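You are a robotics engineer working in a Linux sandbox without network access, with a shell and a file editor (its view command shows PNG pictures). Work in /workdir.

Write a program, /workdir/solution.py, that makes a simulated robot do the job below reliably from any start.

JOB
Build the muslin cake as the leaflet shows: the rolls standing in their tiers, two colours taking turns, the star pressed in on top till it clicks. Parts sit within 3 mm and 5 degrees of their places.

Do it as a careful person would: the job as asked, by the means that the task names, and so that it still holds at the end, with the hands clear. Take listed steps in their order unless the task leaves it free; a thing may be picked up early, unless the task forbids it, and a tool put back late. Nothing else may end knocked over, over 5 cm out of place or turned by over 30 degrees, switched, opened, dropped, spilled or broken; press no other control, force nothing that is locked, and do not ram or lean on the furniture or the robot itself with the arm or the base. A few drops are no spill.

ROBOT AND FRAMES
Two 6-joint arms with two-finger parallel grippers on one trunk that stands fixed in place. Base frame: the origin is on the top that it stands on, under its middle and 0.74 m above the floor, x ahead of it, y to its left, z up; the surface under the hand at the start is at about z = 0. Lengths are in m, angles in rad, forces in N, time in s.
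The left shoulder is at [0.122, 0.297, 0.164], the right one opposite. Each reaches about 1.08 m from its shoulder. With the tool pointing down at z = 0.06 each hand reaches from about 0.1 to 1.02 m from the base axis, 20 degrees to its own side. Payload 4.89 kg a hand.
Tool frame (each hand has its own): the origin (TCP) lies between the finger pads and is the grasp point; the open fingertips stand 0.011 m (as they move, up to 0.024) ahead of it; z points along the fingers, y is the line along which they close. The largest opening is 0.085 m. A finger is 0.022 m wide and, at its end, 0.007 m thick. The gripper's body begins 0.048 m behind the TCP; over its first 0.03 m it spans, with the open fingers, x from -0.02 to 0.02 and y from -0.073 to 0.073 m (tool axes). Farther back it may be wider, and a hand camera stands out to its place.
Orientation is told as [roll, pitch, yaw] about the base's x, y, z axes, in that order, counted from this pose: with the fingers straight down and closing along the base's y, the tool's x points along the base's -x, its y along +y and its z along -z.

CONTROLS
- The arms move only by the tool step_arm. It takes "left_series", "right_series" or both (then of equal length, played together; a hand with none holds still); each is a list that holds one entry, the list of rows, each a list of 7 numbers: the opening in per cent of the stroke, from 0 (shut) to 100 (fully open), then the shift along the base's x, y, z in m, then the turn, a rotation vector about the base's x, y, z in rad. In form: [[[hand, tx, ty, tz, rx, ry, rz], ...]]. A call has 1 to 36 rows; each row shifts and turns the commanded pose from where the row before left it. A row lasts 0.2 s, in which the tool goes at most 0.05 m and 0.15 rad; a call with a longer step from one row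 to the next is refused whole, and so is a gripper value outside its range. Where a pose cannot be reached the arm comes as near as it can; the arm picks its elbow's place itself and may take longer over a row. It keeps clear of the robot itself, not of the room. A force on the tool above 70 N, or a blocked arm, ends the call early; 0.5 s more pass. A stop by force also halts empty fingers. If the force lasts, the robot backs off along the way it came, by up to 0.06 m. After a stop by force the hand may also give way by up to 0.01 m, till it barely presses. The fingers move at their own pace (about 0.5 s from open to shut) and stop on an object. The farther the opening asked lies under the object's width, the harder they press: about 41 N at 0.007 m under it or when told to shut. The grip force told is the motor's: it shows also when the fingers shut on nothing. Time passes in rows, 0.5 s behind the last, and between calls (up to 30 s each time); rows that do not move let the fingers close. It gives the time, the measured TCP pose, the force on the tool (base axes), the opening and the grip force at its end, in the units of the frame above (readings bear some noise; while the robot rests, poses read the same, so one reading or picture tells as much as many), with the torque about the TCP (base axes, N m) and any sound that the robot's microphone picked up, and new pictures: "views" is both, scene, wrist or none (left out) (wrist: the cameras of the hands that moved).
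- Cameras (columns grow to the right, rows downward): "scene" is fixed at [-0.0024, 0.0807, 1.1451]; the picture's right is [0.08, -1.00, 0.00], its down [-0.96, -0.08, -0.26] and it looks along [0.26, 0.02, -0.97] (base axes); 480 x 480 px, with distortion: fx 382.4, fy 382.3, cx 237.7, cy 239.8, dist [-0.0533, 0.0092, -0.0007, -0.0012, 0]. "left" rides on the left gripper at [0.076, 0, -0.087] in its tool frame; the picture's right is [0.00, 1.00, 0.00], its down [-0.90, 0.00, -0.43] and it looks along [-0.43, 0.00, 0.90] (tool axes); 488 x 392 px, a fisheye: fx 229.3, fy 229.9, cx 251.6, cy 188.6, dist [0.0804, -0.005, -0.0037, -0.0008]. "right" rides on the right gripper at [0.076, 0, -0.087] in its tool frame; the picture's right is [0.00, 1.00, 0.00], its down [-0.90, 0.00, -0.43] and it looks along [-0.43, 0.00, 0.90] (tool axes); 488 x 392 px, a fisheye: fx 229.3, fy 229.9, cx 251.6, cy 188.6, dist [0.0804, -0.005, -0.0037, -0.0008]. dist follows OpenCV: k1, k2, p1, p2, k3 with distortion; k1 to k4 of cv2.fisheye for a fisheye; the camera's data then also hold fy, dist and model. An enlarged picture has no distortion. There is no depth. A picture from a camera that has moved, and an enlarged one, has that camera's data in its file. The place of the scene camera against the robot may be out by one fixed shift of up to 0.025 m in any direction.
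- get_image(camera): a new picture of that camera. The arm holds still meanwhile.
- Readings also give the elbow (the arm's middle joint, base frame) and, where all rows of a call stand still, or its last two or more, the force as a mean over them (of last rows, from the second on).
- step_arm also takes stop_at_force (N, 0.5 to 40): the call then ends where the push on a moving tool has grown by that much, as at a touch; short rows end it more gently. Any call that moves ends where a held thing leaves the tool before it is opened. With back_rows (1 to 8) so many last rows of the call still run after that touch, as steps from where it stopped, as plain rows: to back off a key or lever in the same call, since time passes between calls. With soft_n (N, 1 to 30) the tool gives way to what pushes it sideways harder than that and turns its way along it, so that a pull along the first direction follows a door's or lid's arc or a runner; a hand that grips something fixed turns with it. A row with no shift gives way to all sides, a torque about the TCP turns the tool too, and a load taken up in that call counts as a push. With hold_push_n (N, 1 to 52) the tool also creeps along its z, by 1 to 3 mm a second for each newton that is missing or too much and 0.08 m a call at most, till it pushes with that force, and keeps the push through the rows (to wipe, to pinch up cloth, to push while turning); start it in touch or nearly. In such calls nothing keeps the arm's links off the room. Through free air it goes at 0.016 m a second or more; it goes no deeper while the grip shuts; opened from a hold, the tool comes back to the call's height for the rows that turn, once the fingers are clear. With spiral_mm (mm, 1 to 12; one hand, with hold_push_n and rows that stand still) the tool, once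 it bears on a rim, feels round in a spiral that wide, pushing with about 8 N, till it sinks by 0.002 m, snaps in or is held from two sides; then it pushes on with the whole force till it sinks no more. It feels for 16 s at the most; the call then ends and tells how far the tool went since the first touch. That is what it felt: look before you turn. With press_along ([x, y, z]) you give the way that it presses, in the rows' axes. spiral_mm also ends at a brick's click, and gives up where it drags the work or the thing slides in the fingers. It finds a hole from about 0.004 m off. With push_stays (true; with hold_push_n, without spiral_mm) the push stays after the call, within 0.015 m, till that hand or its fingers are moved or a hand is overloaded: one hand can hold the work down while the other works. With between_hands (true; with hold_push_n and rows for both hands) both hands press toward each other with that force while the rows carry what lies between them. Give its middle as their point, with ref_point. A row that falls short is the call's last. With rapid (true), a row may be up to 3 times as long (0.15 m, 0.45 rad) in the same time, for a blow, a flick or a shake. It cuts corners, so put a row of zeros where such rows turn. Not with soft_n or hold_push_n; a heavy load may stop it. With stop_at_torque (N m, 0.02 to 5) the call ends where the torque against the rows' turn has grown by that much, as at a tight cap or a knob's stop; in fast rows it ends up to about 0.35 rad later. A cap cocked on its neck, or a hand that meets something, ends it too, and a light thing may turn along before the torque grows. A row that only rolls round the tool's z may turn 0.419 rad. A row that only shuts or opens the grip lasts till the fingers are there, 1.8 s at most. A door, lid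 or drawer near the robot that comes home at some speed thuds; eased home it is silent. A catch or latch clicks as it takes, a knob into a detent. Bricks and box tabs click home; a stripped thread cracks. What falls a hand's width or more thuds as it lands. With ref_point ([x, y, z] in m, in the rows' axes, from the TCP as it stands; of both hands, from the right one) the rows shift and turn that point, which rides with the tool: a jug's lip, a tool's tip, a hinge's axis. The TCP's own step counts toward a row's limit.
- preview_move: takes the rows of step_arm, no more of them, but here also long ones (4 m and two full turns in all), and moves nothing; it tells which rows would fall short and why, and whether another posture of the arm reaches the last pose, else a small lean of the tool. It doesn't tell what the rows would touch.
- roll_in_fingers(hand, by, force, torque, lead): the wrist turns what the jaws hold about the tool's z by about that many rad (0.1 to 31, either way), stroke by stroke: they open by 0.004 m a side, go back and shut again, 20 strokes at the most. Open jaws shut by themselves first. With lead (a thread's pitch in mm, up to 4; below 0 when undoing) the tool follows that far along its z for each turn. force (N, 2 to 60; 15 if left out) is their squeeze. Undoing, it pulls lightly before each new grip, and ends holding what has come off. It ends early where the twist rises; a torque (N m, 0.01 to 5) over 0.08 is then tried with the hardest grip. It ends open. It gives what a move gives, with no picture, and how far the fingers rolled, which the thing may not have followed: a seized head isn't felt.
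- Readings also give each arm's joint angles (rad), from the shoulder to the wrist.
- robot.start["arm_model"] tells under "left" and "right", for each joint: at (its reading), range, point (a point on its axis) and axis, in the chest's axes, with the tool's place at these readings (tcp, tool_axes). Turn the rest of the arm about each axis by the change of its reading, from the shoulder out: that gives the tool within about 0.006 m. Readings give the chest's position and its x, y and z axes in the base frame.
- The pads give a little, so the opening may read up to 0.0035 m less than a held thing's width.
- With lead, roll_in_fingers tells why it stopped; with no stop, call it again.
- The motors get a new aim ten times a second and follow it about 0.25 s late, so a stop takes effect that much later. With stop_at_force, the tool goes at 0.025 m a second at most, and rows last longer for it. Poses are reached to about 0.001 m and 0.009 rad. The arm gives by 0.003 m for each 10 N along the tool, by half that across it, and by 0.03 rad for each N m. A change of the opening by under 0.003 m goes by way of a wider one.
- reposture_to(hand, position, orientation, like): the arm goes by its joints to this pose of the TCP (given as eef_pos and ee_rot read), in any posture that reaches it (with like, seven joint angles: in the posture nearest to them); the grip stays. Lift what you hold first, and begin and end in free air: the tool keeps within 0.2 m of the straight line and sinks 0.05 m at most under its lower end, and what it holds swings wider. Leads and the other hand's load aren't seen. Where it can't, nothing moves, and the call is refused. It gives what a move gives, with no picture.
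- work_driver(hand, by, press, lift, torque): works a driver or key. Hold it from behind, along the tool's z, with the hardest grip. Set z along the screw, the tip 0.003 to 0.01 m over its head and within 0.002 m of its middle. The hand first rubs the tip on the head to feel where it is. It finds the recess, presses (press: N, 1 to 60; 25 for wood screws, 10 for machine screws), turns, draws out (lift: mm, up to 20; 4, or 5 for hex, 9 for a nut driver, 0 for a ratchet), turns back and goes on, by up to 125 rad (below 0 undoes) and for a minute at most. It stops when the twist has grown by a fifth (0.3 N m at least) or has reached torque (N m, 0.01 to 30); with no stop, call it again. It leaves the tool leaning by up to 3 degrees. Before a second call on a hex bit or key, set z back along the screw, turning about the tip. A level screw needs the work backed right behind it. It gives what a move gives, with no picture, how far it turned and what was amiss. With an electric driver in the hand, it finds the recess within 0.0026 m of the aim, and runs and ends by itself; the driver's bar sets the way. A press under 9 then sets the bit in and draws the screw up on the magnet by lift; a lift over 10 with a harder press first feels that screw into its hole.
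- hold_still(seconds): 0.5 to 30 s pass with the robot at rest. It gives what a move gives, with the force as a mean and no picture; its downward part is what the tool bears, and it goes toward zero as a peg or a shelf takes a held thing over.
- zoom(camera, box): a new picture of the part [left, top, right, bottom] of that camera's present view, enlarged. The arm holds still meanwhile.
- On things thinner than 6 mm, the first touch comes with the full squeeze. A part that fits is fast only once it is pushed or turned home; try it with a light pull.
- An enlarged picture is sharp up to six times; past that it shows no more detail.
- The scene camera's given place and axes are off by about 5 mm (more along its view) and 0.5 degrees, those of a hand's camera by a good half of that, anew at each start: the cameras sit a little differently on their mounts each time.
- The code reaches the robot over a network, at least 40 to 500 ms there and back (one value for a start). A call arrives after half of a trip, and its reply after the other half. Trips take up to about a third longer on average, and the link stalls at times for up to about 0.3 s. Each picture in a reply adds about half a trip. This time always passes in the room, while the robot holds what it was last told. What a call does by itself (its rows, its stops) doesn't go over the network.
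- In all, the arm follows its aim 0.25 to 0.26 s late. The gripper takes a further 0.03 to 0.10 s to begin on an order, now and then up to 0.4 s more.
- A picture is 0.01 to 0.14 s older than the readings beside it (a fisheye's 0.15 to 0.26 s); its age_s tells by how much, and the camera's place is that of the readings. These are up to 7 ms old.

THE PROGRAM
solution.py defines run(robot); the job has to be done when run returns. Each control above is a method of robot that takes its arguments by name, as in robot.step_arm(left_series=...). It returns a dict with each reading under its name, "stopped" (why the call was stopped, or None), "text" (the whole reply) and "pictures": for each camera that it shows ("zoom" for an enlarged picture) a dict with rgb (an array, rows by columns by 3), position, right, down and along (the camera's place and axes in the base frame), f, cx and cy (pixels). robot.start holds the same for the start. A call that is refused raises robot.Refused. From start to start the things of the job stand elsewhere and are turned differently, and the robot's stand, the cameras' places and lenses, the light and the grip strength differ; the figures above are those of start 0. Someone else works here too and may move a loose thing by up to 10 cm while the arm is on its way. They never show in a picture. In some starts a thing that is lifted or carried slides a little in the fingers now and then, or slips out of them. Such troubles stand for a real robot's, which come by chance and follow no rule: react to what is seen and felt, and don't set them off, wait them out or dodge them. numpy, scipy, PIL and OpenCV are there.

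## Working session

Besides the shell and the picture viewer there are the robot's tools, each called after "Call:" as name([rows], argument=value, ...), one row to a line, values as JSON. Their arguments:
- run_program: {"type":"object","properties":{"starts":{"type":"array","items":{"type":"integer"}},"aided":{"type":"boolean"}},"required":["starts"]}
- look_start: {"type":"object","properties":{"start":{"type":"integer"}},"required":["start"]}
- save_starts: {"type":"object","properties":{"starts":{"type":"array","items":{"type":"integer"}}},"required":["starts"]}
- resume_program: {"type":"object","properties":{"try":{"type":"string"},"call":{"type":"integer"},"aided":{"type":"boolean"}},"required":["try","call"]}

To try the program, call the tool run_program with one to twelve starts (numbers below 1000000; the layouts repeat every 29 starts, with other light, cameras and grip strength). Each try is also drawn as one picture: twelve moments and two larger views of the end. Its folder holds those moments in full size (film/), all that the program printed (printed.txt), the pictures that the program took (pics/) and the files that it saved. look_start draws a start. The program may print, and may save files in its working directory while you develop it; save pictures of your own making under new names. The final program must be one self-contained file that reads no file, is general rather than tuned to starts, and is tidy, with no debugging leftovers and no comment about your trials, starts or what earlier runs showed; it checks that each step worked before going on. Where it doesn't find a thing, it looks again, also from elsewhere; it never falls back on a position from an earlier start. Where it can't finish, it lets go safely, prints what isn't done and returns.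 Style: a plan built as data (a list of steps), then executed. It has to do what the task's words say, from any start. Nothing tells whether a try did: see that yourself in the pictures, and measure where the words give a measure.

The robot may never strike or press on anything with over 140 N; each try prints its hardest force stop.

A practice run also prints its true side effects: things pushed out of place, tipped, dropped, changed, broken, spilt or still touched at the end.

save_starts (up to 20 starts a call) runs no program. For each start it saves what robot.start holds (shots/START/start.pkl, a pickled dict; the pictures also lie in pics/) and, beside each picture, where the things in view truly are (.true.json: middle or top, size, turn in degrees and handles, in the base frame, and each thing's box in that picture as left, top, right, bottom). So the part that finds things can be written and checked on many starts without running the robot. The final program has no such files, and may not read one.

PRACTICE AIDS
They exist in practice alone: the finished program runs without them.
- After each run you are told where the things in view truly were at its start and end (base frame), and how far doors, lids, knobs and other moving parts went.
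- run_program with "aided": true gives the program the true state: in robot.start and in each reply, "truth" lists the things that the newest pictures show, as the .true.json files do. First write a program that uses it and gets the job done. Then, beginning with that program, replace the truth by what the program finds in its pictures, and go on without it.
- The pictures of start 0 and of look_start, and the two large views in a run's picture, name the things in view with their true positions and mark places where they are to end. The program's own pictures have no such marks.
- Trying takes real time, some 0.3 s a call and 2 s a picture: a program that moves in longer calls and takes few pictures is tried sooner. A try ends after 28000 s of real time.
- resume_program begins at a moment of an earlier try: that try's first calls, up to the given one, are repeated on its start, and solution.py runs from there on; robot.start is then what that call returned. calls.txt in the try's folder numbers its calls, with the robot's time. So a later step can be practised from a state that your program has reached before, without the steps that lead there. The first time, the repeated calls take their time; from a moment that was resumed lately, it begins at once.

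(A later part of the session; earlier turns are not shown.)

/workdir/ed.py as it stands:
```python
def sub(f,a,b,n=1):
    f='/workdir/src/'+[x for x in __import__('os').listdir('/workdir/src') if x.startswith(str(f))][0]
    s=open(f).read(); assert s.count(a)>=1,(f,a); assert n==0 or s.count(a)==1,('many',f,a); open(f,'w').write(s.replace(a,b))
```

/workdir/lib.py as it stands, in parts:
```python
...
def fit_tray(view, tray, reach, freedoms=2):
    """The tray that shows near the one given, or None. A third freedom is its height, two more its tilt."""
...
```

```bash
cd /workdir && cat t_tier.py; cat t_dims.py | head -60; ls runs | tail -12; cat ed.py lg.sh mkdev.sh build.sh vw.py
```

```text
import vw
from lib import *
ims=[]
for run in ('014_start12','014_start2','014_start4'):
    for d in vw.load(run):
        if d['load'] and 'tier' in d['load'][0]:
            name,col,foot,axis=d['load']; sh=[s for s,_,_ in KIT if s.name==name][0]
            v=View(d['pic'],d['mount'],d['tint'],d['robot']); t=Thing(sh,col,d['p']+d['axes']@foot,d['axes']@axis)
            u=v.pixels(t.along(.03))
            if np.abs(u-244).max()>60: continue
            x=min(d['truth'],key=lambda x:np.linalg.norm(x['centre']-t.middle))
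            print(d['call'],name,'model',np.round((t.middle-x['centre'])@d['axes']*1e3,1))
            for fr in (2,3,5):
                print('   ',fr,[f and (np.round((f.middle-x['centre'])@d['axes']*1e3,1).tolist(),round(float(f.score),2)) for f in [fit_tray(v,t.moved(s*t.axis),.004,fr) for s in SLIDES[:3]]])
            im=v.rgb[:,:,::-1].copy(); P=tray_outline(t)[0]
            for p,s in zip(v.pixels(P),v.sees(P)): cv2.circle(im,tuple(p.round().astype(int).tolist()),1,(0,0,255) if s else (255,0,0),-1)
            ims.append(im)
cv2.imwrite('pics/a.png',np.hstack(ims[:3]))
import vw,re
from lib import *
S={BOARD:[],WIDE:[],NARROW:[]}
for run in ('014_start12','014_start2','014_start4'):
    D={d['call']:d for d in vw.load(run)}; L=open(f'runs/{run}/log.txt').read()
    for c,name,p in re.findall(r'pic (\d+) \w+ zoom\n  fit_tray <([a-z ]+) \[.*?-> <[a-z ]+ (\[.*?\])',L):
        d=D[int(c)]; sh=[s for s in S if s.name==name][0]
        parts=[Thing([s for s,_,_ in KIT if s.name==n][0],co,f,a) for n,co,f,a in d['parts']]
        v=View(d['pic'],d['mount'],d['tint'],d['robot'],parts); foot=np.array(eval(p))/1e3
        hand=d['load'] and d['load'][0]==name
        if hand: foot=d['p']+d['axes']@d['load'][2]
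        elif foot[2]>.05: foot[2]={WIDE:.1005,NARROW:.164}[sh]
        t=Thing(sh,'wood',foot,d['axes']@d['load'][3] if hand else UP)
        i,pts=tray_edges(v,t,.0018)
        if hand: k=i<180; i,pts=i[k],pts[k]
        S[sh].append((v,t,i,v.pixels(pts),hand))
for sh,V in S.items():
    def res(x):
        s=sh._replace(rim_in=x[0],rim_out=x[1],rim_top=x[2],post=x[3])
        return np.concatenate([edge_misses(v,replace(t,shape=s,foot=t.foot+[*x[4+2*k:6+2*k],0]),i,px)*v.metres_per_pixel(t.top)*1e3 for k,(v,t,i,px,h) in enumerate(V)])
    f=least_squares(res,np.r_[sh.rim_in,sh.rim_out,sh.rim_top,sh.post,np.zeros(2*len(V))],loss='cauchy',f_scale=.25,x_scale=1e-3)
    print(sh.name,len(V),np.round(f.x[:4]*1e3,2),np.median(abs(f.fun)))
010_start2
011_start2
011_start4
012_start12
012_start2
012_start4
013_start12
013_start2
013_start4
014_start12
014_start2
014_start4
def sub(f,a,b,n=1):
    f='/workdir/src/'+[x for x in __import__('os').listdir('/workdir/src') if x.startswith(str(f))][0]
    s=open(f).read(); assert s.count(a)>=1,(f,a); assert n==0 or s.count(a)==1,('many',f,a); open(f,'w').write(s.replace(a,b))
#!/bin/sh
# lg.sh RUN FROM TO : compact log between two patterns, without survey moves
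sed -n "/$2/,/$3/p" /workdir/runs/$1/log.txt | grep -v "pic " | grep -v ",330.0\]\|,420.0\]\|,370.0\]" | sed 's/stop_at_force/sf/; s/stopped in row \([0-9]*\).*the force on the tool changed.*/STOP\1/; s/^ *//; s/, /,/g; s/ax\[0.0,0.0\] //g' | cut -c1-${4:-170}
#!/bin/sh
cd /workdir && ./build.sh && cat lib.py dev.py > solution.py && python3 -m pyflakes lib.py 2>/dev/null; python3 -c "import lib"
#!/bin/sh
cd /workdir && cat src/*.py > ${1:-lib.py}
import pickle,sys,numpy as np,cv2
def load(run):
    D=pickle.load(open(f'/workdir/runs/{run}/views.pkl','rb'))
    for d in D: d['pic']['rgb']=cv2.imdecode(d['pic']['rgb'],1)
    return D
if __name__=='__main__':
    D={d['call']:d for d in load(sys.argv[1])}; ims=[]
    for c in sys.argv[3:]:
        im=D[int(c)]['pic']['rgb'][:,:,::-1].copy(); im=cv2.copyMakeBorder(im,0,488-im.shape[0],0,0,0); cv2.putText(im,c,(5,25),0,.8,(0,0,255),2); ims.append(im)
    n=min(4,len(ims)); ims+=[ims[0]*0]*(-len(ims)%n); o=np.vstack([np.hstack(ims[i:i+n]) for i in range(0,len(ims),n)]); s=float(sys.argv[2])
    cv2.imwrite('/workdir/pics/a.png',cv2.resize(o,None,fx=s,fy=s,interpolation=cv2.INTER_AREA))
```

```bash
cd /workdir && python3 - <<'E'
from ed import sub
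sub(40,'''def fit_tray(view, tray, reach, freedoms=2):
    """The tray that shows near the one given, or None. A third freedom is its height, two more its tilt."""''','''def fit_tray(view, tray, reach, freedoms=2, post=0.4):
    """The tray that shows near the one given, with that share of its post's edge; or None.
    A third freedom is its height, two more are its tilt."""''')
sub(40,'close[2] > 0.4 * seen[2]','close[2] >= post * seen[2]')
sub(80,'0.004, freedoms=3)','0.004, freedoms=3, post=0.0)')
sub(15,'0.004, 0.0392, 0.0422, 0.024, 0.01, 0.05)','0.004, 0.0388, 0.0418, 0.0247, 0.01, 0.05)')
sub(90,'0.0245, 5','0.0243, 5')
E
./build.sh; sed -i 's/,.004,fr)/,.004,fr,0)/' t_tier.py; python3 t_tier.py
```

```text
703 wide tier model [-0.4  0.4  0.1]
    2 [([-0.1, -0.4, 0.1], 0.79), ([-0.9, -0.6, 5.1], 0.45), None]
    3 [([-0.3, -0.4, 0.5], 0.8), ([-0.3, -0.4, 0.5], 0.79), None]
    5 [([-0.2, -0.2, 0.8], 0.93), ([-0.2, -0.2, 0.8], 0.93), ([-0.9, 0.2, 4.8], 0.6)]
877 narrow tier model [ 0.8 -0.2 -0.6]
    2 [([1.8, 0.5, -0.6], 0.77), None, None]
    3 [([0.6, 0.2, 0.6], 0.81), ([0.6, 0.2, 0.6], 0.81), None]
    5 [([0.5, 0.1, 0.8], 0.8), ([0.5, 0.1, 0.8], 0.8), ([0.4, -0.1, 3.8], 0.57)]
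170 wide tier model [-0.3 -0.4  0.1]
    2 [([0.3, 0.5, 0.1], 0.86), None, None]
    3 [([0.3, 0.5, 0.2], 0.87), ([0.3, 0.5, 0.3], 0.87), None]
    5 [([0.4, 0.5, 0.3], 0.89), ([0.4, 0.6, 0.3], 0.88), None]
337 narrow tier model [ 1.7  0.1 -0.5]
    2 [([2.1, 0.2, -0.5], 0.91), ([0.8, 0.2, 4.5], 0.51), None]
    3 [([1.5, 0.2, 0.3], 0.86), ([1.5, 0.2, 0.3], 0.86), ([1.5, 0.2, 0.4], 0.86)]
    5 [([1.3, 0.3, 0.6], 0.87), ([1.3, 0.3, 0.6], 0.86), ([1.3, -0.1, 4.0], 0.54)]
18 wide tier model [-0.5  0.1  0.5]
    2 [([-0.1, -0.1, 0.5], 0.76), None, None]
    3 [([-0.0, -0.1, 0.4], 0.74), ([-0.0, -0.1, 0.4], 0.73), None]
    5 [([0.1, -0.1, 0.6], 0.85), ([0.1, -0.0, 0.6], 0.85), ([-1.0, -0.2, 6.5], 0.58)]
37 narrow tier model [ 0.6 -0.7  0.6]
    2 [([0.7, -0.3, 0.6], 0.94), ([-0.6, -0.1, 5.6], 0.46), None]
    3 [([0.5, -0.3, 1.1], 0.92), ([0.5, -0.3, 1.1], 0.92), ([0.5, -0.3, 1.1], 0.91)]
    5 [([0.2, -0.3, 1.5], 0.94), ([0.2, -0.3, 1.5], 0.94), ([0.1, -0.0, 5.2], 0.62)]
```

```bash
cd /workdir && ./mkdev.sh
```

```text
(no output)
```

Call:
run_program(starts=[0,1,8,10,16,19], aided=true)

```text
start 0: the program did not end by itself; ended at 235 s after 157 calls; force stops 0; side effects: none; picture: runs/015_start0/film.png
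truly, at the start (base frame, m): cake board middle [0.186, 0.093, 0.059], turned -16.0 degrees; rolled muslin middle [0.345, 0.318, 0.038], turned -23.0 degrees; rolled muslin middle [0.343, 0.42, 0.038], turned -41.0 degrees; rolled muslin middle [0.461, 0.068, 0.038], turned -128.0 degrees; rolled muslin middle [0.37, 0.553, 0.038], turned 33.0 degrees; rolled muslin middle [0.165, 0.381, 0.038], turned 91.0 degrees; rolled muslin middle [0.345, 0.165, 0.038], turned 171.0 degrees; wide cake tier middle [0.503, 0.311, 0.04], turned -86.0 degrees; rolled face cloth middle [0.141, -0.077, 0.029], turned -113.0 degrees; rolled face cloth middle [0.249, -0.127, 0.029], turned 33.0 degrees; rolled face cloth middle [0.326, -0.187, 0.029], turned 165.0 degrees; rolled face cloth middle [0.169, -0.149, 0.029], turned 67.0 degrees; rolled face cloth middle [0.212, -0.326, 0.029], turned 123.0 degrees; rolled face cloth middle [0.351, 0.099, 0.029], turned -47.0 degrees; narrow cake tier middle [0.485, -0.043, 0.025], turned 51.0 degrees; rolled sock middle [0.351, -0.104, 0.022], turned -43.0 degrees
truly, at the end (base frame, m): cake board middle [0.186, 0.093, 0.059], turned -16.0 degrees; rolled muslin middle [0.345, 0.318, 0.038], turned -23.0 degrees; rolled muslin middle [0.343, 0.42, 0.038], turned -41.0 degrees; rolled muslin middle [0.461, 0.068, 0.038], turned -128.0 degrees; rolled muslin middle [0.37, 0.553, 0.038], turned 33.0 degrees; rolled muslin middle [0.165, 0.381, 0.038], turned 91.0 degrees; rolled muslin middle [0.345, 0.165, 0.038], turned 171.0 degrees; wide cake tier middle [0.503, 0.311, 0.04], turned -86.0 degrees; rolled face cloth middle [0.141, -0.077, 0.029], turned -113.0 degrees; rolled face cloth middle [0.249, -0.127, 0.029], turned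 33.0 degrees; rolled face cloth middle [0.326, -0.187, 0.029], turned 165.0 degrees; rolled face cloth middle [0.169, -0.149, 0.029], turned 67.0 degrees; rolled face cloth middle [0.212, -0.326, 0.029], turned 123.0 degrees; rolled face cloth middle [0.351, 0.099, 0.029], turned -47.0 degrees; narrow cake tier middle [0.485, -0.043, 0.025], turned 51.0 degrees; rolled sock middle [0.351, -0.104, 0.022], turned -43.0 degrees

start 1: the program ran to its end; ended at 1289 s after 721 calls; force stops 0; side effects: none; picture: runs/015_start1/film.png
truly, at the start (base frame, m): cake board middle [0.407, 0.482, 0.059], turned 177.0 degrees; rolled muslin middle [0.323, 0.671, 0.038], turned -68.0 degrees; rolled muslin middle [0.249, 0.636, 0.038], turned 76.0 degrees; rolled muslin middle [0.058, 0.599, 0.038], turned -120.0 degrees; rolled muslin middle [0.348, 0.777, 0.038], turned -74.0 degrees; rolled muslin middle [0.355, 0.916, 0.038], turned -20.0 degrees; rolled muslin middle [0.079, 0.814, 0.038], turned -106.0 degrees; wide cake tier middle [0.45, 0.723, 0.04], turned -91.0 degrees; rolled face cloth middle [0.344, 0.06, 0.029], turned 83.0 degrees; rolled face cloth middle [0.252, 0.152, 0.029], turned -59.0 degrees; rolled face cloth middle [0.157, 0.289, 0.029], turned 135.0 degrees; rolled face cloth middle [0.257, 0.515, 0.029], turned -15.0 degrees; rolled face cloth middle [0.148, 0.172, 0.029], turned 10.0 degrees; rolled face cloth middle [0.519, 0.142, 0.029], turned -142.0 degrees; narrow cake tier middle [0.432, 0.282, 0.025], turned -94.0 degrees; rolled sock middle [0.267, 0.007, 0.022], turned 162.0 degrees
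truly, at the end (base frame, m): cake board middle [0.41, 0.483, 0.059], turned 177.0 degrees; rolled muslin middle [0.456, 0.484, 0.062], turned -70.0 degrees; rolled muslin middle [0.386, 0.445, 0.062], turned 56.0 degrees; rolled muslin middle [0.366, 0.484, 0.062], turned -77.0 degrees; rolled muslin middle [0.432, 0.444, 0.062], turned -106.0 degrees; wide cake tier middle [0.41, 0.483, 0.141], turned -92.0 degrees; rolled face cloth middle [0.394, 0.514, 0.134], turned 93.0 degrees; rolled face cloth middle [0.426, 0.454, 0.134], turned -49.0 degrees; rolled face cloth middle [0.392, 0.455, 0.134], turned 129.0 degrees; rolled face cloth middle [0.445, 0.485, 0.134], turned 7.0 degrees; rolled face cloth middle [0.375, 0.486, 0.134], turned -145.0 degrees; narrow cake tier middle [0.41, 0.484, 0.189], turned -93.0 degrees; rolled sock middle [0.39, 0.469, 0.19], turned 163.0 degrees; rolled sock middle [0.417, 0.461, 0.19], turned -150.0 degrees; rolled sock middle [0.417, 0.507, 0.19], turned -6.0 degrees; rolled sock middle [0.434, 0.486, 0.19], turned -38.0 degrees
The cake is built.

start 8: the program ran to its end; ended at 893 s after 455 calls; force stops 0; side effects: none; picture: runs/015_start8/film.png
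truly, at the start (base frame, m): cake board middle [0.252, 0.004, 0.059], turned -95.0 degrees; rolled muslin middle [0.233, 0.174, 0.038], turned -122.0 degrees; rolled muslin middle [0.233, 0.249, 0.038], turned 104.0 degrees; rolled muslin middle [0.394, 0.446, 0.038], turned -177.0 degrees; rolled muslin middle [0.003, 0.187, 0.038], turned 2.0 degrees; rolled muslin middle [0.214, 0.342, 0.038], turned -90.0 degrees; rolled muslin middle [0.148, 0.216, 0.038], turned 134.0 degrees; wide cake tier middle [0.402, 0.253, 0.04], turned -1.0 degrees; rolled face cloth middle [0.403, -0.069, 0.029], turned -28.0 degrees; rolled face cloth middle [0.327, -0.372, 0.029], turned 148.0 degrees; rolled face cloth middle [0.216, -0.412, 0.016], turned 107.0 degrees; rolled face cloth middle [0.26, -0.21, 0.029], turned -4.0 degrees; rolled face cloth middle [0.398, -0.28, 0.029], turned -167.0 degrees; rolled face cloth middle [0.377, -0.438, 0.029], turned 119.0 degrees; narrow cake tier middle [0.445, 0.084, 0.025], turned -90.0 degrees; rolled sock middle [0.471, -0.159, 0.022], turned -175.0 degrees
truly, at the end (base frame, m): cake board middle [0.252, 0.004, 0.059], turned -95.0 degrees; rolled muslin middle [0.297, 0.005, 0.062], turned -139.0 degrees; rolled muslin middle [0.207, 0.004, 0.062], turned 101.0 degrees; rolled muslin middle [0.229, -0.035, 0.062], turned 179.0 degrees; rolled muslin middle [0.229, 0.044, 0.062], turned 57.0 degrees; rolled muslin middle [0.275, 0.042, 0.062], turned 131.0 degrees; wide cake tier middle [0.252, 0.003, 0.141], turned 0.0 degrees; rolled face cloth middle [0.288, 0.005, 0.134], turned -28.0 degrees; rolled face cloth middle [0.219, 0.003, 0.134], turned 144.0 degrees; rolled face cloth middle [0.216, -0.412, 0.016],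 turned 107.0 degrees; rolled face cloth middle [0.269, 0.034, 0.134], turned -7.0 degrees; rolled face cloth middle [0.235, 0.033, 0.134], turned -170.0 degrees; rolled face cloth middle [0.377, -0.438, 0.029], turned 119.0 degrees; narrow cake tier middle [0.445, 0.084, 0.025], turned -90.0 degrees; rolled sock middle [0.471, -0.159, 0.022], turned -175.0 degrees; rolled sock middle [0.219, -0.14, 0.022], turned -46.0 degrees
stand face cloth 5 (yellow) in the wide tier: no yellow face cloth is in sight and reach
stand face cloth 5 (yellow) in the wide tier: no yellow face cloth is in sight and reach
stand face cloth 5 (yellow) in the wide tier: no yellow face cloth is in sight and reach
stand face cloth 5 (yellow) in the wide tier: no yellow face cloth is in sight and reach
stand face cloth 5 (yellow) in the wide tier: no yellow face cloth is in sight and reach
Not done: stand face cloth 5 (yellow) in the wide tier; stand face cloth 6 (green) in the wide tier; put the narrow tier on the peg; stand sock 1 (pink) in the narrow tier; stand sock 2 (pink) in the narrow tier; stand sock 3 (pink) in the narrow tier; stand sock 4 (pink) in the narrow tier; stand sock 5 (pink) in the narrow tier; press the star in; take the hands clear

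start 10: the program did not end by itself; ended at 228 s after 156 calls; force stops 0; side effects: none; picture: runs/015_start10/film.png
truly, at the start (base frame, m): cake board middle [0.229, 0.075, 0.059], turned -69.0 degrees; rolled muslin middle [0.173, 0.306, 0.038], turned 14.0 degrees; rolled muslin middle [0.469, 0.214, 0.038], turned 139.0 degrees; rolled muslin middle [0.445, 0.119, 0.038], turned 108.0 degrees; rolled muslin middle [0.341, 0.302, 0.038], turned 178.0 degrees; rolled muslin middle [0.637, 0.332, 0.038], turned 38.0 degrees; rolled muslin middle [0.167, 0.382, 0.038], turned 102.0 degrees; wide cake tier middle [0.466, 0.323, 0.04], turned -91.0 degrees; rolled face cloth middle [0.424, -0.132, 0.029], turned 9.0 degrees; rolled face cloth middle [0.293, -0.23, 0.029], turned 72.0 degrees; rolled face cloth middle [0.357, -0.348, 0.029], turned 117.0 degrees; rolled face cloth middle [0.26, -0.133, 0.029], turned -107.0 degrees; rolled face cloth middle [0.511, -0.165, 0.029], turned -163.0 degrees; narrow cake tier middle [0.474, -0.015, 0.025], turned 137.0 degrees; rolled sock middle [0.546, -0.334, 0.022], turned 175.0 degrees; rolled sock middle [0.362, -0.287, 0.022], turned 85.0 degrees
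truly, at the end (base frame, m): cake board middle [0.229, 0.075, 0.059], turned -69.0 degrees; rolled muslin middle [0.173, 0.306, 0.038], turned 14.0 degrees; rolled muslin middle [0.469, 0.214, 0.038], turned 139.0 degrees; rolled muslin middle [0.445, 0.119, 0.038], turned 108.0 degrees; rolled muslin middle [0.341, 0.302, 0.038], turned 178.0 degrees; rolled muslin middle [0.637, 0.332, 0.038], turned 38.0 degrees; rolled muslin middle [0.167, 0.382, 0.038], turned 102.0 degrees; wide cake tier middle [0.466, 0.323, 0.04], turned -91.0 degrees; rolled face cloth middle [0.424, -0.132, 0.029], turned 9.0 degrees; rolled face cloth middle [0.293, -0.23, 0.029], turned 72.0 degrees; rolled face cloth middle [0.357, -0.348, 0.029], turned 117.0 degrees; rolled face cloth middle [0.26, -0.133, 0.029], turned -107.0 degrees; rolled face cloth middle [0.511, -0.165, 0.029], turned -163.0 degrees; rolled face cloth middle [0.23, -0.24, 0.029], turned -3.0 degrees; narrow cake tier middle [0.474, -0.015, 0.025], turned 137.0 degrees; rolled sock middle [0.261, -0.293, 0.022], turned -132.0 degrees

start 16: the program ran to its end; ended at 1875 s after 903 calls; force stops 0; side effects: none; picture: runs/015_start16/film.png
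truly, at the start (base frame, m): cake board middle [0.176, -0.19, 0.059], turned -155.0 degrees; rolled muslin middle [0.267, 0.129, 0.038], turned 73.0 degrees; rolled muslin middle [0.265, 0.316, 0.038], turned -43.0 degrees; rolled muslin middle [0.091, 0.001, 0.038], turned 31.0 degrees; rolled muslin middle [0.386, 0.313, 0.038], turned 159.0 degrees; rolled muslin middle [0.292, 0.014, 0.038], turned -56.0 degrees; rolled muslin middle [0.379, 0.12, 0.038], turned 106.0 degrees; wide cake tier middle [0.566, 0.194, 0.04], turned 158.0 degrees; rolled face cloth middle [0.206, -0.397, 0.029], turned 83.0 degrees; rolled face cloth middle [0.524, -0.506, 0.029], turned 93.0 degrees; rolled face cloth middle [0.379, -0.098, 0.029], turned -23.0 degrees; rolled face cloth middle [0.393, -0.325, 0.029], turned -37.0 degrees; rolled face cloth middle [0.389, -0.569, 0.029], turned 150.0 degrees; rolled face cloth middle [0.33, -0.363, 0.029], turned 153.0 degrees; narrow cake tier middle [0.483, -0.165, 0.025], turned -74.0 degrees; rolled sock middle [0.479, -0.287, 0.022], turned 179.0 degrees
truly, at the end (base frame, m): cake board middle [0.176, -0.19, 0.059], turned -155.0 degrees; rolled muslin middle [0.153, -0.151, 0.062], turned 85.0 degrees; rolled muslin middle [0.131, -0.19, 0.062], turned -46.0 degrees; rolled muslin middle [0.152, -0.229, 0.062], turned 28.0 degrees; rolled muslin middle [0.221, -0.19, 0.062], turned -58.0 degrees; rolled muslin middle [0.198, -0.151, 0.062], turned 103.0 degrees; wide cake tier middle [0.176, -0.19, 0.141], turned 159.0 degrees; rolled face cloth middle [0.16, -0.161, 0.134], turned 110.0 degrees; rolled face cloth middle [0.193, -0.22, 0.134], turned 91.0 degrees; rolled face cloth middle [0.212, -0.188, 0.134],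 turned -23.0 degrees; rolled face cloth middle [0.143, -0.19, 0.134], turned 36.0 degrees; rolled face cloth middle [0.16, -0.219, 0.134], turned 41.0 degrees; rolled face cloth middle [0.193, -0.161, 0.134], turned -177.0 degrees; narrow cake tier middle [0.177, -0.191, 0.189], turned -73.0 degrees; rolled sock middle [0.183, -0.168, 0.19], turned -172.0 degrees; rolled sock middle [0.321, -0.418, 0.022], turned -90.0 degrees
put the wide tier on the peg: the fingers did not close on the wide tier
stand sock 3 (pink) in the narrow tier: the pink sock cannot be brought to the cake
stand sock 3 (pink) in the narrow tier: the pink sock cannot be brought to the cake
stand sock 3 (pink) in the narrow tier: the pink sock cannot be brought to the cake
stand sock 3 (pink) in the narrow tier: the pink sock cannot be brought to the cake
stand sock 3 (pink) in the narrow tier: the pink sock cannot be brought to the cake
Not done: stand sock 3 (pink) in the narrow tier; stand sock 4 (pink) in the narrow tier; stand sock 5 (pink) in the narrow tier; press the star in; take the hands clear

start 19: the program ran to its end; ended at 1090 s after 707 calls; force stops 0; side effects: none; picture: runs/015_start19/film.png
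truly, at the start (base frame, m): cake board middle [0.32, 0.104, 0.059], turned -90.0 degrees; rolled muslin middle [0.384, 0.469, 0.038], turned -98.0 degrees; rolled muslin middle [0.202, 0.405, 0.038], turned -120.0 degrees; rolled muslin middle [0.062, 0.21, 0.038], turned 41.0 degrees; rolled muslin middle [0.259, 0.259, 0.038], turned 160.0 degrees; rolled muslin middle [0.235, 0.44, 0.038], turned 55.0 degrees; rolled muslin middle [0.539, 0.529, 0.038], turned -3.0 degrees; wide cake tier middle [0.444, 0.325, 0.04], turned -108.0 degrees; rolled face cloth middle [0.156, -0.03, 0.029], turned -63.0 degrees; rolled face cloth middle [0.349, -0.235, 0.029], turned 135.0 degrees; rolled face cloth middle [0.369, -0.328, 0.029], turned -106.0 degrees; rolled face cloth middle [0.335, -0.077, 0.029], turned -16.0 degrees; rolled face cloth middle [0.247, -0.07, 0.029], turned 49.0 degrees; rolled face cloth middle [0.578, -0.226, 0.029], turned 25.0 degrees; narrow cake tier middle [0.434, -0.065, 0.025], turned -104.0 degrees; rolled sock middle [0.589, -0.292, 0.022], turned -52.0 degrees
truly, at the end (base frame, m): cake board middle [0.32, 0.104, 0.059], turned -90.0 degrees; rolled muslin middle [0.298, 0.065, 0.062], turned -102.0 degrees; rolled muslin middle [0.275, 0.104, 0.062], turned 86.0 degrees; rolled muslin middle [0.365, 0.104, 0.062], turned 55.0 degrees; rolled muslin middle [0.298, 0.142, 0.062], turned -1.0 degrees; rolled muslin middle [0.343, 0.065, 0.062], turned -4.0 degrees; wide cake tier middle [0.32, 0.104, 0.141], turned -109.0 degrees; rolled face cloth middle [0.305, 0.135, 0.134], turned -112.0 degrees; rolled face cloth middle [0.287, 0.106, 0.134], turned 131.0 degrees; rolled face cloth middle [0.304, 0.075, 0.134], turned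 -96.0 degrees; rolled face cloth middle [0.338, 0.134, 0.134], turned -15.0 degrees; rolled face cloth middle [0.356, 0.106, 0.134], turned 47.0 degrees; rolled face cloth middle [0.337, 0.075, 0.134], turned 19.0 degrees; narrow cake tier middle [0.321, 0.104, 0.189], turned -109.0 degrees; rolled sock middle [0.327, 0.081, 0.19], turned -49.0 degrees; rolled sock middle [0.301, 0.118, 0.19], turned 47.0 degrees
stand face cloth 6 (green) in the wide tier: the green face cloth slipped out of the fingers
put the narrow tier on the peg: the fingers did not close on the narrow tier
The cake is built.
```

```bash
cd /workdir; for s in 0 10; do tail -8 runs/015_start$s/log.txt | cut -c1-250; cat runs/015_start$s/printed.txt; tail -3 runs/015_start$s/calls.txt | cut -c1-200; done; for s in 1 8 16 19; do tail -1 runs/015_start$s/log.txt; done; dmesg 2>/dev/null | tail; free -m
```

```text
    mv 155 r 14 P([293.4, 31.4, 137.3],5.76,0.80) err [-0.7, 1.7, 1.0] [2, 0, -3] F [1.2, -0.1, -0.5] w 85.2   
    pic 156 right zoom
  fit_tray <board [187.5, 92.5, 0.0] ax[0.0, 0.0] s1.28> -> <board [187.2, 92.1, -1.3] ax[-0.2, 0.2] s1.00> 0.2s T[1.0, -0.7, -1.3] cam[-1.2, 0.1] tilt 0 yaw -16.0
  fit_tray <board [187.5, 92.5, 0.0] ax[0.0, 0.0] s1.28> -> <board [184.7, 94.4, -1.6] ax[-0.2, -0.3] s1.00> 0.2s T[-1.5, 1.1, -1.6] cam[1.8, -0.2] tilt 0 yaw -16.0
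  fit_tray <board [187.5, 92.5, 0.0] ax[0.0, 0.0] s1.28> -> <board [184.9, 94.2, -2.0] ax[-0.3, 0.1] s1.00> 0.2s T[-1.4, 1.3, -2.0] cam[1.8, -0.4] tilt 0 yaw -16.0
  fit_tray <board [187.5, 92.5, 0.0] ax[0.0, 0.0] s1.28> -> <board [187.0, 93.7, -1.9] ax[-0.4, 0.1] s0.95> 0.2s T[0.6, 0.8, -1.9] cam[-0.1, -0.9] tilt 0 yaw -16.0
  fit_tray <board [187.5, 92.5, 0.0] ax[0.0, 0.0] s1.28> -> <board [186.3, 94.4, -1.8] ax[-0.2, 0.1] s1.00> 0.2s T[0.0, 1.5, -1.8] cam[0.8, -1.3] tilt 0 yaw -16.0
  fit_mount <board [187.5, 92.5, 0.0] ax[0.0, 0.0] s1.28> -> ([-1.0, 1.0, -1.5, 5.0, -0.3, -6.0], 0.45453315104033165) 1.2s 
155 204.6 s step_arm
156 204.7 s zoom
157 234.7 s preview_move
    mv 155 r 14 P([203.9, 77.5, 194.5],0.00,-0.25) err [0.9, -0.7, -0.1] [0, -5, 4] F [0.1, 0.4, -1.1] w 85.1   
    pic 156 right zoom
  fit_tray <board [227.5, 77.5, 0.0] ax[0.0, 0.0] s0.90> -> <board [227.6, 77.1, -9.6] ax[-0.1, 0.0] s1.00> 0.2s T[-1.5, 2.2, -9.6] cam[-1.5, 2.2] tilt 0 yaw -69.0
  fit_tray <board [227.5, 77.5, 0.0] ax[0.0, 0.0] s0.90> -> <board [232.1, 70.2, -2.1] ax[-0.8, 0.9] s0.53> 0.2s T[2.3, -3.9, -2.1] cam[2.3, -3.9] tilt 0 yaw -69.0
  fit_tray <board [227.5, 77.5, 0.0] ax[0.0, 0.0] s0.90> -> <board [226.3, 68.1, -6.7] ax[0.0, 0.4] s0.98> 0.2s T[-2.7, -6.5, -6.7] cam[-2.7, -6.5] tilt 0 yaw -69.0
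  fit_tray <board [227.5, 77.5, 0.0] ax[0.0, 0.0] s0.90> -> <board [230.1, 72.3, 3.0] ax[0.2, 1.2] s0.50> 0.2s T[1.4, -1.5, 3.0] cam[1.4, -1.5] tilt 0 yaw -69.0
  fit_tray <board [227.5, 77.5, 0.0] ax[0.0, 0.0] s0.90> -> <board [223.6, 76.0, -1.9] ax[0.8, -0.3] s0.50> 0.2s T[-4.6, 0.7, -2.0] cam[-4.6, 0.7] tilt 0 yaw -69.0
  fit_mount <board [227.5, 77.5, 0.0] ax[0.0, 0.0] s0.90> -> ([1.5, 4.7, -8.7, -0.5, -0.4, -0.6], 0.35882275840535977) 1.2s 
154 224.5 s preview_move
155 228.0 s step_arm
156 228.2 s zoom
end cpu 224 wall 1793
end cpu 207 wall 1443
end cpu 462 wall 2341
end cpu 238 wall 1719
               total        used        free      shared  buff/cache   available
Mem:            3991         353        3655          13         200        3637
Swap:              0           0           0
```

```bash
cd /workdir && cat bench.py; grep -n "SETBACK\|^==" runs/015_start8/log.txt | cut -c1-200; sed -n '/^== find the board/,/^== stand muslin 1/p' runs/015_start8/log.txt | grep -v "mv \|pic " | cut -c1-200
```

```text
from sv import *
import vw,re
def run_views(run,lo=0,hi=None):
    t=open(f'runs/{run}/log.txt').read()
    if hi is None:
        t=t[:t.index('fit_mount')] if 'fit_mount' in t else t; hi=int(re.findall(r'pic (\d+) \w+ wide',t)[-1])
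    D=[d for d in vw.load(run) if lo<=d['call']<=hi and d['pic'].get('model')=='fisheye']
    ms=[np.array(eval(g))/1e3 for g,e in re.findall(r'fit_mount.*-> \((\[.*?\]), ([0-9.inf]+)',open(f'runs/{run}/log.txt').read()) if float(e)<.8]
    V=[View(d['pic'],dict(zip(('left','right'),ms)).get(d['arm'],d['mount']),robot=d['robot']) for d in D]
    for n in('left','right'):
        mine=[v for v,d in zip(V,D) if d['arm']==n]; t=table_tint(mine)
        for v in mine: v.tint=t
    return V
def sets():
    for s in surveys(): yield s,views(s)
    for r in ['012_start2','012_start4','012_start12']: yield int(r.split('start')[1]),run_views(r)
1:== look round the arms' feet clock 0.0 0.0 cpu 0 wall 0
19:== find the board and the parts clock 8.5 19.5 cpu 4 wall 22
152:== stand muslin 1 (blue) in the board clock 360.7 378.0 cpu 189 wall 1096
182:== stand muslin 2 (white) in the board clock 360.7 423.6 cpu 190 wall 1127
212:== stand muslin 3 (blue) in the board clock 360.7 462.5 cpu 192 wall 1153
243:== stand muslin 4 (white) in the board clock 470.3 515.7 cpu 194 wall 1188
273:== stand muslin 5 (blue) in the board clock 566.8 525.5 cpu 196 wall 1218
304:== stand muslin 6 (white) in the board clock 609.8 525.5 cpu 197 wall 1247
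334:== put the wide tier on the peg clock 647.5 525.5 cpu 198 wall 1274
360:== stand face cloth 1 (yellow) in the wide tier clock 683.0 525.5 cpu 199 wall 1302
389:== stand face cloth 2 (green) in the wide tier clock 720.2 525.5 cpu 200 wall 1329
420:== stand face cloth 3 (yellow) in the wide tier clock 772.0 525.5 cpu 202 wall 1365
450:== stand face cloth 4 (green) in the wide tier clock 818.5 525.5 cpu 204 wall 1397
482:== stand face cloth 5 (yellow) in the wide tier clock 831.8 881.6 cpu 206 wall 1437
483:!! SETBACK ('no yellow face cloth is in sight and reach',)
486:!! SETBACK ('no yellow face cloth is in sight and reach',)
489:!! SETBACK ('no yellow face cloth is in sight and reach',)
490:!! SETBACK ('no yellow face cloth is in sight and reach',)
491:!! SETBACK ('no yellow face cloth is in sight and reach',)
== find the board and the parts clock 8.5 19.5 cpu 4 wall 22
  fit_tray <board [252.5, 5.0, 0.0] ax[0.0, 0.0] s1.31> -> <board [250.5, 5.2, 1.4] ax[-0.3, 0.0] s1.00> 0.2s T[-1.7, 1.2, 1.4] cam[1.7, -1.2] tilt 0 yaw -95.0
  fit_tray <board [252.5, 5.0, 0.0] ax[0.0, 0.0] s1.31> -> <board [253.5, 4.1, 0.9] ax[0.0, 0.3] s0.96> 0.4s T[1.6, 0.3, 0.9] cam[-1.5, -0.3] tilt 0 yaw -95.0
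  fit_tray <board [252.5, 5.0, 0.0] ax[0.0, 0.0] s1.31> -> <board [253.1, 2.6, 0.4] ax[-0.0, -0.3] s1.00> 0.4s T[1.1, -1.7, 0.4] cam[-1.1, 1.7] tilt 0 yaw -95.0
  fit_tray <board [252.5, 5.0, 0.0] ax[0.0, 0.0] s1.31> -> <board [250.2, 3.5, -0.1] ax[-0.4, 0.0] s0.99> 0.4s T[-2.2, -0.5, -0.1] cam[2.2, 0.5] tilt 0 yaw -95.0
  fit_tray <board [252.5, 5.0, 0.0] ax[0.0, 0.0] s1.31> -> <board [251.9, 2.9, 1.4] ax[-0.1, -0.1] s1.00> 0.3s T[-0.1, -1.2, 1.4] cam[0.1, 1.2] tilt 0 yaw -95.0
  fit_mount <board [252.5, 5.0, 0.0] ax[0.0, 0.0] s1.31> -> ([-2.6, -1.4, 0.8, -1.5, 4.5, -5.2], 0.34708856555223516) 2.1s 
  fit_tray <board [252.5, 5.0, 0.0] ax[0.0, 0.0] s1.31> -> <board [254.0, 5.0, -2.9] ax[-0.3, -0.0] s0.99> 2.0s T[1.7, 1.0, -2.9] cam[-1.7, -1.0] tilt 0 yaw -95.0
  fit_tray <board [252.5, 5.0, 0.0] ax[0.0, 0.0] s1.31> -> <board [250.2, 4.5, -2.8] ax[0.2, -0.0] s0.98> 9.0s T[-1.6, 0.5, -2.8] cam[1.6, -0.5] tilt 0 yaw -95.0
  fit_tray <board [252.5, 5.0, 0.0] ax[0.0, 0.0] s1.31> -> <board [251.5, 1.6, -2.4] ax[-0.3, 0.3] s0.98> 82.2s T[-0.8, -2.1, -2.4] cam[0.8, 2.1] tilt 0 yaw -95.0
  fit_tray <board [252.5, 5.0, 0.0] ax[0.0, 0.0] s1.31> -> <board [255.2, 3.9, -2.2] ax[-0.5, -0.2] s1.00> 0.3s T[2.7, -0.3, -2.2] cam[-2.7, 0.3] tilt 0 yaw -95.0
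  fit_tray <board [252.5, 5.0, 0.0] ax[0.0, 0.0] s1.31> -> <board [252.2, 2.6, -2.3] ax[-0.2, 0.2] s1.00> 0.2s T[-0.0, -1.1, -2.3] cam[0.0, 1.1] tilt 0 yaw -95.0
  fit_mount <board [252.5, 5.0, 0.0] ax[0.0, 0.0] s1.31> -> ([-0.8, 1.1, -2.6, -1.7, -2.9, -4.3], 0.44025796046282883) 95.2s 
  fit_roll <yellow face cloth [215.0, -410.0, 0.0] ax[0.0, 0.0] s0.74> -> None 0.0s T[-1.0, 2.0, 13.0] cam[0.5, -2.2] tilt 90 yaw 107.0 rolled face cloth [0.033, 0.033, 0.058]
  fit_star <star [312.5, 375.0, 0.0] ax[0.0, 0.0] s0.67> -> <star [312.1, 375.0, 0.5] ax[0.0, 0.0] s0.93> 0.8s T[98.1, 33.0, 2.0] cam[-97.7, -34.2] tilt 0 yaw -90.0 rolled muslin [0.044, 0.044, 0.075]
  fit_roll <white muslin [147.5, 215.0, 0.0] ax[0.0, 0.0] s0.60> -> <white muslin [147.3, 216.7, 0.0] ax[0.0, 0.0] s0.86> 0.0s T[-0.7, 0.7, -0.5] cam[0.7, -0.7] tilt 0 yaw 134.0
  fit_roll <white muslin [5.0, 187.5, 0.0] ax[0.0, 0.0] s0.61> -> <white muslin [2.5, 187.7, 0.0] ax[0.0, 0.0] s0.86> 0.0s T[-0.5, 0.7, -0.5] cam[0.5, -0.7] tilt 0 yaw 2.0
  fit_roll <white muslin [232.5, 250.0, 0.0] ax[0.0, 0.0] s0.56> -> <white muslin [231.9, 249.6, 0.0] ax[0.0, 0.0] s0.88> 0.0s T[-1.1, 0.6, -0.5] cam[1.1, -0.6] tilt 0 yaw 104.0
  fit_lying_roll <yellow face cloth [187.7, -419.9, 16.5] ax[53.8, 19.6] s0.74> -> None 0.7s T[-1.0, 2.0, 0.5] cam[-2.0, -1.0] tilt 90 yaw 107.0
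  fit_lying_roll <yellow face cloth [187.7, -419.9, 16.5] ax[53.8, 19.6] s0.74> -> None 0.6s T[-1.0, 2.0, 0.5] cam[-0.1, -2.2] tilt 90 yaw 107.0
  fit_lying_roll <yellow face cloth [187.7, -419.9, 16.5] ax[53.8, 19.6] s0.74> -> <yellow face cloth [187.5, -419.5, 16.5] ax[54.9, 16.2] s0.81> 0.6s T[-0.7, 0.7, 0.5] cam[0.9, -0.3] tilt 90 yaw 107.
loose
   <wide tier [402.5, 255.0, 0.0] ax[0.0, 0.0] s1.37>
   <narrow tier [445.0, 85.0, 0.0] ax[0.0, 0.0] s1.33>
   <blue muslin [232.5, 175.0, 0.0] ax[0.0, 0.0] s0.82>
   <blue muslin [215.0, 340.0, 0.0] ax[0.0, 0.0] s0.81>
   <green face cloth [327.5, -370.0, 0.0] ax[0.0, 0.0] s0.80>
   <green face cloth [260.0, -210.0, 0.0] ax[0.0, 0.0] s0.79>
   <pink sock [467.5, -160.0, 0.0] ax[0.0, 0.0] s0.79>
   <blue muslin [392.5, 445.0, 0.0] ax[0.0, 0.0] s0.79>
   <green face cloth [375.0, -437.5, 0.0] ax[0.0, 0.0] s0.78>
   <pink sock [217.5, -140.0, 0.0] ax[0.0, 0.0] s0.77>
   <pink sock [255.0, -372.5, 0.0] ax[0.0, 0.0] s0.75>
   <pink sock [495.0, -237.5, 0.0] ax[0.0, 0.0] s0.75>
   <yellow face cloth [395.0, -280.0, 0.0] ax[0.0, 0.0] s0.74>
   <pink sock [430.0, -5.0, 0.0] ax[0.0, 0.0] s0.73>
   <yellow face cloth [400.0, -70.0, 0.0] ax[0.0, 0.0] s0.71>
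   <star [312.1, 375.0, 0.5] ax[0.0, 0.0] s0.93>
   <white muslin [147.3, 216.7, 0.0] ax[0.0, 0.0] s0.86>
   <white muslin [2.5, 187.7, 0.0] ax[0.0, 0.0] s0.86>
   <white muslin [231.9, 249.6, 0.0] ax[0.0, 0.0] s0.88>
   <yellow face cloth [187.5, -419.5, 16.5] ax[54.9, 16.2] s0.81>
   <board [252.5, 5.0, 0.0] ax[0.0, 0.0] s1.41>
leaflets [array([0.51      , 0.028     , 0.34740359]), array([ 0.48      , -0.888     ,  0.32231116])] 755
== stand muslin 1 (blue) in the board clock 360.7 378.0 cpu 189 wall 1096
```

```bash
cd /workdir && cat fake.py t_star2.py known.py; sed -n '478,495p' runs/015_start8/log.txt | cut -c1-330
```

```text
from sv import *
class Fake:
    class Refused(Exception): pass
    def __init__(s,n):
        s.start=start(n); s.st=dict(s.start); s.calls=0; s.t=0
    def put(s,name,pose):
        s.st[name+'_eef_pos']=pose.p; s.st[name+'_ee_rot']=Rotation.from_matrix(pose.axes@FINGERS_DOWN).as_euler('xyz')
    def step_arm(s,**k):
        s.calls+=1
        for name in('left','right'):
            for row in k.get(name+'_series',[[]])[0]:
                s.t+=.2
                s.st[name+'_eef_pos']=np.add(s.st[name+'_eef_pos'],row[1:4])
                s.st[name+'_ee_rot']=(Rotation.from_rotvec(row[4:])*Rotation.from_euler('xyz',s.st[name+'_ee_rot'])).as_euler('xyz')
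                s.st[name+'_width']=row[0]/100*STROKE
        return dict(s.st,stopped=None,text='')
    def preview_move(s,**k): s.calls+=1; return dict(text='ok')
def setpose(arm,pose):
    arm.robot.put(arm.name,pose); arm.read(dict(arm.robot.st,stopped=None)); arm.aim_p,arm.aim_axes=arm.p,arm.axes
from fake import *
import known,time
exec(known.PRE)
B=Builder(Fake(2)); R=B.room; preset(B,eval(known.src('012_start2')))
star=Thing(STAR,'gold',np.array([.195,.397,0]),UP,sure=True); R.loose.append(star)
for a in R.arms: setpose(a,R.parkings(a)[0]); print(a.name,R.span(a),a.pose)
for d in (.22,.3,.4):
    print(d,[(c[1].name,len(c[3])) for c in B.lookout.vantages(star.along(STAR.middle),d,leans=(-.25,.1))],[(c[1].name,len(c[3])) for c in B.lookout.vantages(star.along(STAR.middle),d,leans=(-.6,-.25,.1,.45))])
R.loose=[star]; b=R.cake[0]; R.cake+=[Thing(WIDE,'wood',b.along(.1),UP),Thing(NARROW,'wood',b.along(.164),UP)]
step=make_plan()[-2]
for yaw in np.arange(0,3.14,.3):
    star.yaw=yaw; D=B.direct_moves(star,step); M=B.relay_moves(star,step)
    print('%.1f'%yaw,[(m.arm.name,round(m.merit*1e3,1)) for m in D[:1]],[(m.arm.name,round(m.merit*1e3,1),m.grip.lean) for m in M[:2]])
# known.py RUN -> python source that presets what the survey of that run found
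import sys,re,numpy as np,vw
def src(run):
    D=vw.load(run); m={d['arm']:(d['mount'].tolist(),np.array(d['tint'],float).tolist()) for d in D}
    t=open(f'/workdir/runs/{run}/log.txt').read()
    for n,g in zip(('left','right'),[g for g,e in re.findall(r'fit_mount.*-> \((\[.*?\]), ([0-9.inf]+)',t) if float(e)<.8]): m[n]=((np.array(eval(g))/1e3).tolist(),m[n][1])
    t=t[t.index('== find'):]; t=t[t.index('\nloose'):]; t=t[:t.index('\n==')] if '\n==' in t else t
    L=[(n,eval(p)) for n,p in re.findall(r'<([a-z ]+) (\[.*?\]) ax',t)]
    lf=[[float(x) for x in g.split(',')] for g in re.findall(r'array\(\[(.*?)\]\)',t)]
    return repr((m,L,lf))
PRE='''
def preset(B,data):
    m,L,lf=data; R=B.room
    for a in R.arms: a.mount,a.tint=map(np.array,m[a.name])
    for n,p in L:
        shape,colour=[(s,c) for s,c,_ in KIT if n in (s.name,c+' '+s.name)][0]
        (R.cake if shape is BOARD else R.loose).append(Thing(shape,colour,np.array(p)/1000,UP,1.,sure=True))
    R.leaflets=[np.array(x) for x in lf]; R.wall=max(x[0] for x in lf)+.19
def near(R,x,y): return min(R.loose,key=lambda t:apart(t.foot,(x,y)))
'''
    mv 449 r 8 P([215.1, 1.3, 190.9],-2.68,-0.00) err [-0.6, -0.3, 0.5] [5, 3, 0] F [0.1, 0.3, -0.6] w 37.6 stop_at_force   
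    mv 450 r 3 P([215.2, 1.4, 216.9],-2.68,-0.00) err [-0.1, 0.1, -0.8] [5, 3, 0] F [-0.5, 0.8, -0.1] w 37.6   
    pic 451 right zoom
  fit_roll <green face cloth [217.3, 3.9, 104.7] ax[0.0, 0.0] s0.83> -> <green face cloth [218.2, 3.5, 104.7] ax[0.0, 0.0] s0.90> 0.0s T[-0.8, 0.5, -0.3] cam[0.5, -0.8] tilt 0 yaw 144.0
== stand face cloth 5 (yellow) in the wide tier clock 831.8 881.6 cpu 206 wall 1437
!! SETBACK ('no yellow face cloth is in sight and reach',)
    mv 452 r 1 P([215.2, 1.4, 216.9],-2.68,-0.00) err [-0.1, 0.1, -0.4] [5, 3, 0] F [-0.7, -0.9, 0.7] w 42.3   
    mv 453 r 14 P([215.4, 1.5, 276.9],-2.68,-0.00) err [-0.2, -0.0, -0.5] [5, 3, 0] F [0.0, 0.9, 0.4] w 42.3 stop_at_force   
!! SETBACK ('no yellow face cloth is in sight and reach',)
    mv 454 r 1 P([215.4, 1.5, 276.9],-2.68,-0.00) err [-0.2, 0.1, -0.6] [5, 3, 0] F [0.3, 0.2, 0.2] w 47.5   
    mv 455 r 14 P([215.6, 1.6, 336.9],-2.68,-0.00) err [-0.9, -0.8, -0.9] [5, 3, 0] F [-0.6, -0.3, -0.2] w 47.5 stop_at_force   
!! SETBACK ('no yellow face cloth is in sight and reach',)
!! SETBACK ('no yellow face cloth is in sight and reach',)
!! SETBACK ('no yellow face cloth is in sight and reach',)
end cpu 207 wall 1443
```

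```bash
cd /workdir && ./lg.sh 015_start16 "^== put the wide" "^== stand face cloth 1" 200
```

```text
== put the wide tier on the peg clock 619.7 711.4 cpu 183 wall 1324
choose -> (<wide tier [565.0,197.5,0.0] s1.08>,M(11.9,right,park[181.5,843.7,420.0],P([565.0,197.5,62.4],5.50,0.00),(5.5,0.0))) 0.4s 
mv 358 r 18 P([565.0,197.5,134.7],5.50,0.00) err [0.5,0.3,-1.0] [1,3,0] F [-0.1,0.6,-0.3] w 48.0   
fit_tray <wide tier [565.0,197.5,0.0] s1.08> -> <wide tier [565.5,194.8,0.0] s0.97> 0.1s T[-0.5,0.8,0.3] cam[-0.9,0.2] tilt 0 yaw 158.0
mv 360 r 3 P([565.5,194.8,108.7],-0.79,0.00) err [0.7,0.1,-0.8] [2,2,0] F [-0.4,0.9,-0.3] w 48.0   
mv 361 r 11 P([565.5,194.8,62.4],-0.79,0.00) err [0.6,0.2,0.4] [2,2,0] F [-0.7,0.2,0.2] w 48.0 sf   
mv 362 r 1 P([565.5,194.8,62.4],-0.79,0.00) err [0.5,0.2,0.1] [2,2,0] F [-0.4,-0.2,-0.2] w 26.2   
!! SETBACK ('the fingers did not close on the wide tier',array([0.56551157,0.19483321,0.04025   ]))
mv 363 r 1 P([565.5,194.8,62.4],-0.79,0.00) err [0.5,0.2,0.1] [2,2,0] F [0.3,0.3,-0.3] w 31.4   
mv 364 r 14 P([565.5,194.8,122.4],-0.79,0.00) err [0.4,0.1,-0.2] [4,1,0] F [0.6,0.7,-0.5] w 31.4 sf   
mv 367 r 10 P([586.0,159.3,259.3],-1.05,0.20) err [1.2,-0.1,-1.4] [2,-1,0] F [-0.3,0.1,-0.1] w 31.4   
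mv 371 r 25 P([584.2,162.4,259.8],2.09,-0.10) err [0.4,-0.9,-0.9] [-4,0,1] F [-0.1,-0.5,-0.1] w 31.4   
mv 375 r 9 P([475.6,246.8,241.1],2.62,0.45) err [0.5,-0.5,-1.0] [0,4,-8] F [-0.2,0.5,0.4] w 31.4   
mv 379 r 19 P([533.1,176.1,259.8],0.52,-0.10) err [0.6,-0.6,-1.0] [0,0,-9] F [0.5,-0.2,-0.5] w 31.4   
choose -> (<wide tier [635.5,162.3,0.0] s1.48>,M(11.9,right,park[181.5,843.7,420.0],P([635.5,162.3,62.4],0.79,0.00),(0.79,0.0))) 0.5s 
mv 383 r 10 P([635.5,162.3,134.7],0.79,0.00) err [-0.7,-1.2,-0.5] [3,0,-7] F [0.1,-0.2,0.2] w 48.2   
fit_tray <wide tier [635.5,162.3,0.0] s1.48> -> <wide tier [634.6,161.1,0.0] s0.99> 0.1s T[-0.4,0.1,0.3] cam[-0.2,0.4] tilt 0 yaw 158.0
mv 385 r 3 P([634.6,161.1,108.7],0.79,0.00) err [-0.5,-0.6,-0.3] [3,0,-7] F [-0.6,-0.2,-0.1] w 48.2   
mv 386 r 11 P([634.6,161.1,62.4],0.79,0.00) err [-0.2,-0.6,-1.0] [3,0,-7] F [0.1,-0.7,-0.6] w 48.2 sf   
mv 387 r 1 P([634.6,161.1,62.4],0.79,0.00) err [-0.2,-0.5,-0.8] [3,0,-7] F [-0.3,-0.6,0.5] w 34.3   
mv 388 r 3 P([634.6,161.1,74.4],0.79,0.00) err [-0.1,-0.6,-0.1] [4,-1,-7] F [0.2,-0.7,-0.2] w 34.3   
mv 389 r 6 P([634.6,161.1,146.7],0.79,0.00) err [-0.1,-0.6,-1.5] [-1,4,-7] F [0.4,0.4,-0.8] w 34.3   
mv 391 r 24 P([232.4,-133.1,215.6],0.79,-0.00) err [0.1,-1.5,-0.5] [0,3,-7] F [-0.2,-0.5,-0.4] w 34.3   
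fit_tray <board [175.7,-189.8,0.0] s1.36> -> <board [175.6,-189.7,0.0] s1.00> 0.1s T[-0.4,0.3,0.0] cam[-0.1,0.6] tilt 0 yaw -155.0
fit_tray <wide tier [232.7,-134.3,153.5] ax[0.2,-0.0] s1.48> -> <wide tier [232.7,-134.1,153.0] ax[0.2,-0.0] s0.79> 0.1s T[-0.2,-0.1,-0.7] cam[-0.2,0.1] tilt 0 yaw 158.0
fit_tray <wide tier [232.7,-134.3,148.5] ax[0.2,-0.0] s1.48> -> <wide tier [232.7,-134.1,152.8] ax[0.2,-0.0] s0.81> 0.1s T[-0.2,-0.1,-0.9] cam[-0.2,0.1] tilt 0 yaw 158.0
fit_tray <wide tier [232.6,-134.3,143.5] ax[0.2,-0.0] s1.48> -> None 0.1s T[-0.3,-0.3,-10.3] cam[-0.4,-0.0] tilt 0 yaw 158.0 wide cake tier [0.111,0.111,0.08]
fit_tray <wide tier [232.6,-134.3,138.5] ax[0.2,-0.0] s1.48> -> None 0.1s T[-0.3,-0.3,-15.3] cam[-0.4,-0.0] tilt 0 yaw 158.0 wide cake tier [0.111,0.111,0.08]
mv 394 r 20 P([175.2,-190.2,183.3],0.79,-0.00) err [0.8,-1.4,-1.2] [0,3,-7] F [-0.7,-0.1,-0.9] w 34.3 sf   
mv 395 r 1 P([174.7,-188.9,183.3],0.79,-0.00) err [0.6,-1.7,-1.6] [0,3,-7] F [0.2,0.2,0.1] w 34.3   
mv 396 r 9 P([174.7,-188.9,162.4],0.79,-0.00) err [0.7,-1.6,0.0] [0,3,-7] F [-0.6,0.6,1.4] w 34.3 sf soft_n STOP9
mv 397 r 1 P([175.4,-190.5,162.4],0.78,0.00) err [0.0,0.0,-0.1] [1,1,0] F [0.0,0.6,-0.2] w 39.4   
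mv 398 r 11 P([175.4,-190.5,208.8],0.78,0.00) err [0.0,0.2,0.1] [1,1,0] F [0.7,-0.1,-0.1] w 39.4 sf   
mv 399 r 3 P([175.4,-190.5,234.8],0.78,0.00) err [-0.3,-0.1,0.4] [1,1,0] F [0.2,-0.6,0.5] w 39.4   
fit_tray <wide tier [175.6,-189.7,100.5] s0.81> -> <wide tier [175.4,-190.0,100.5] s1.00> 0.1s T[-0.6,0.0,-0.2] cam[-0.4,0.5] tilt 0 yaw 158.0
== stand face cloth 1 (yellow) in the wide tier clock 619.7 791.2 cpu 188 wall 1380
```

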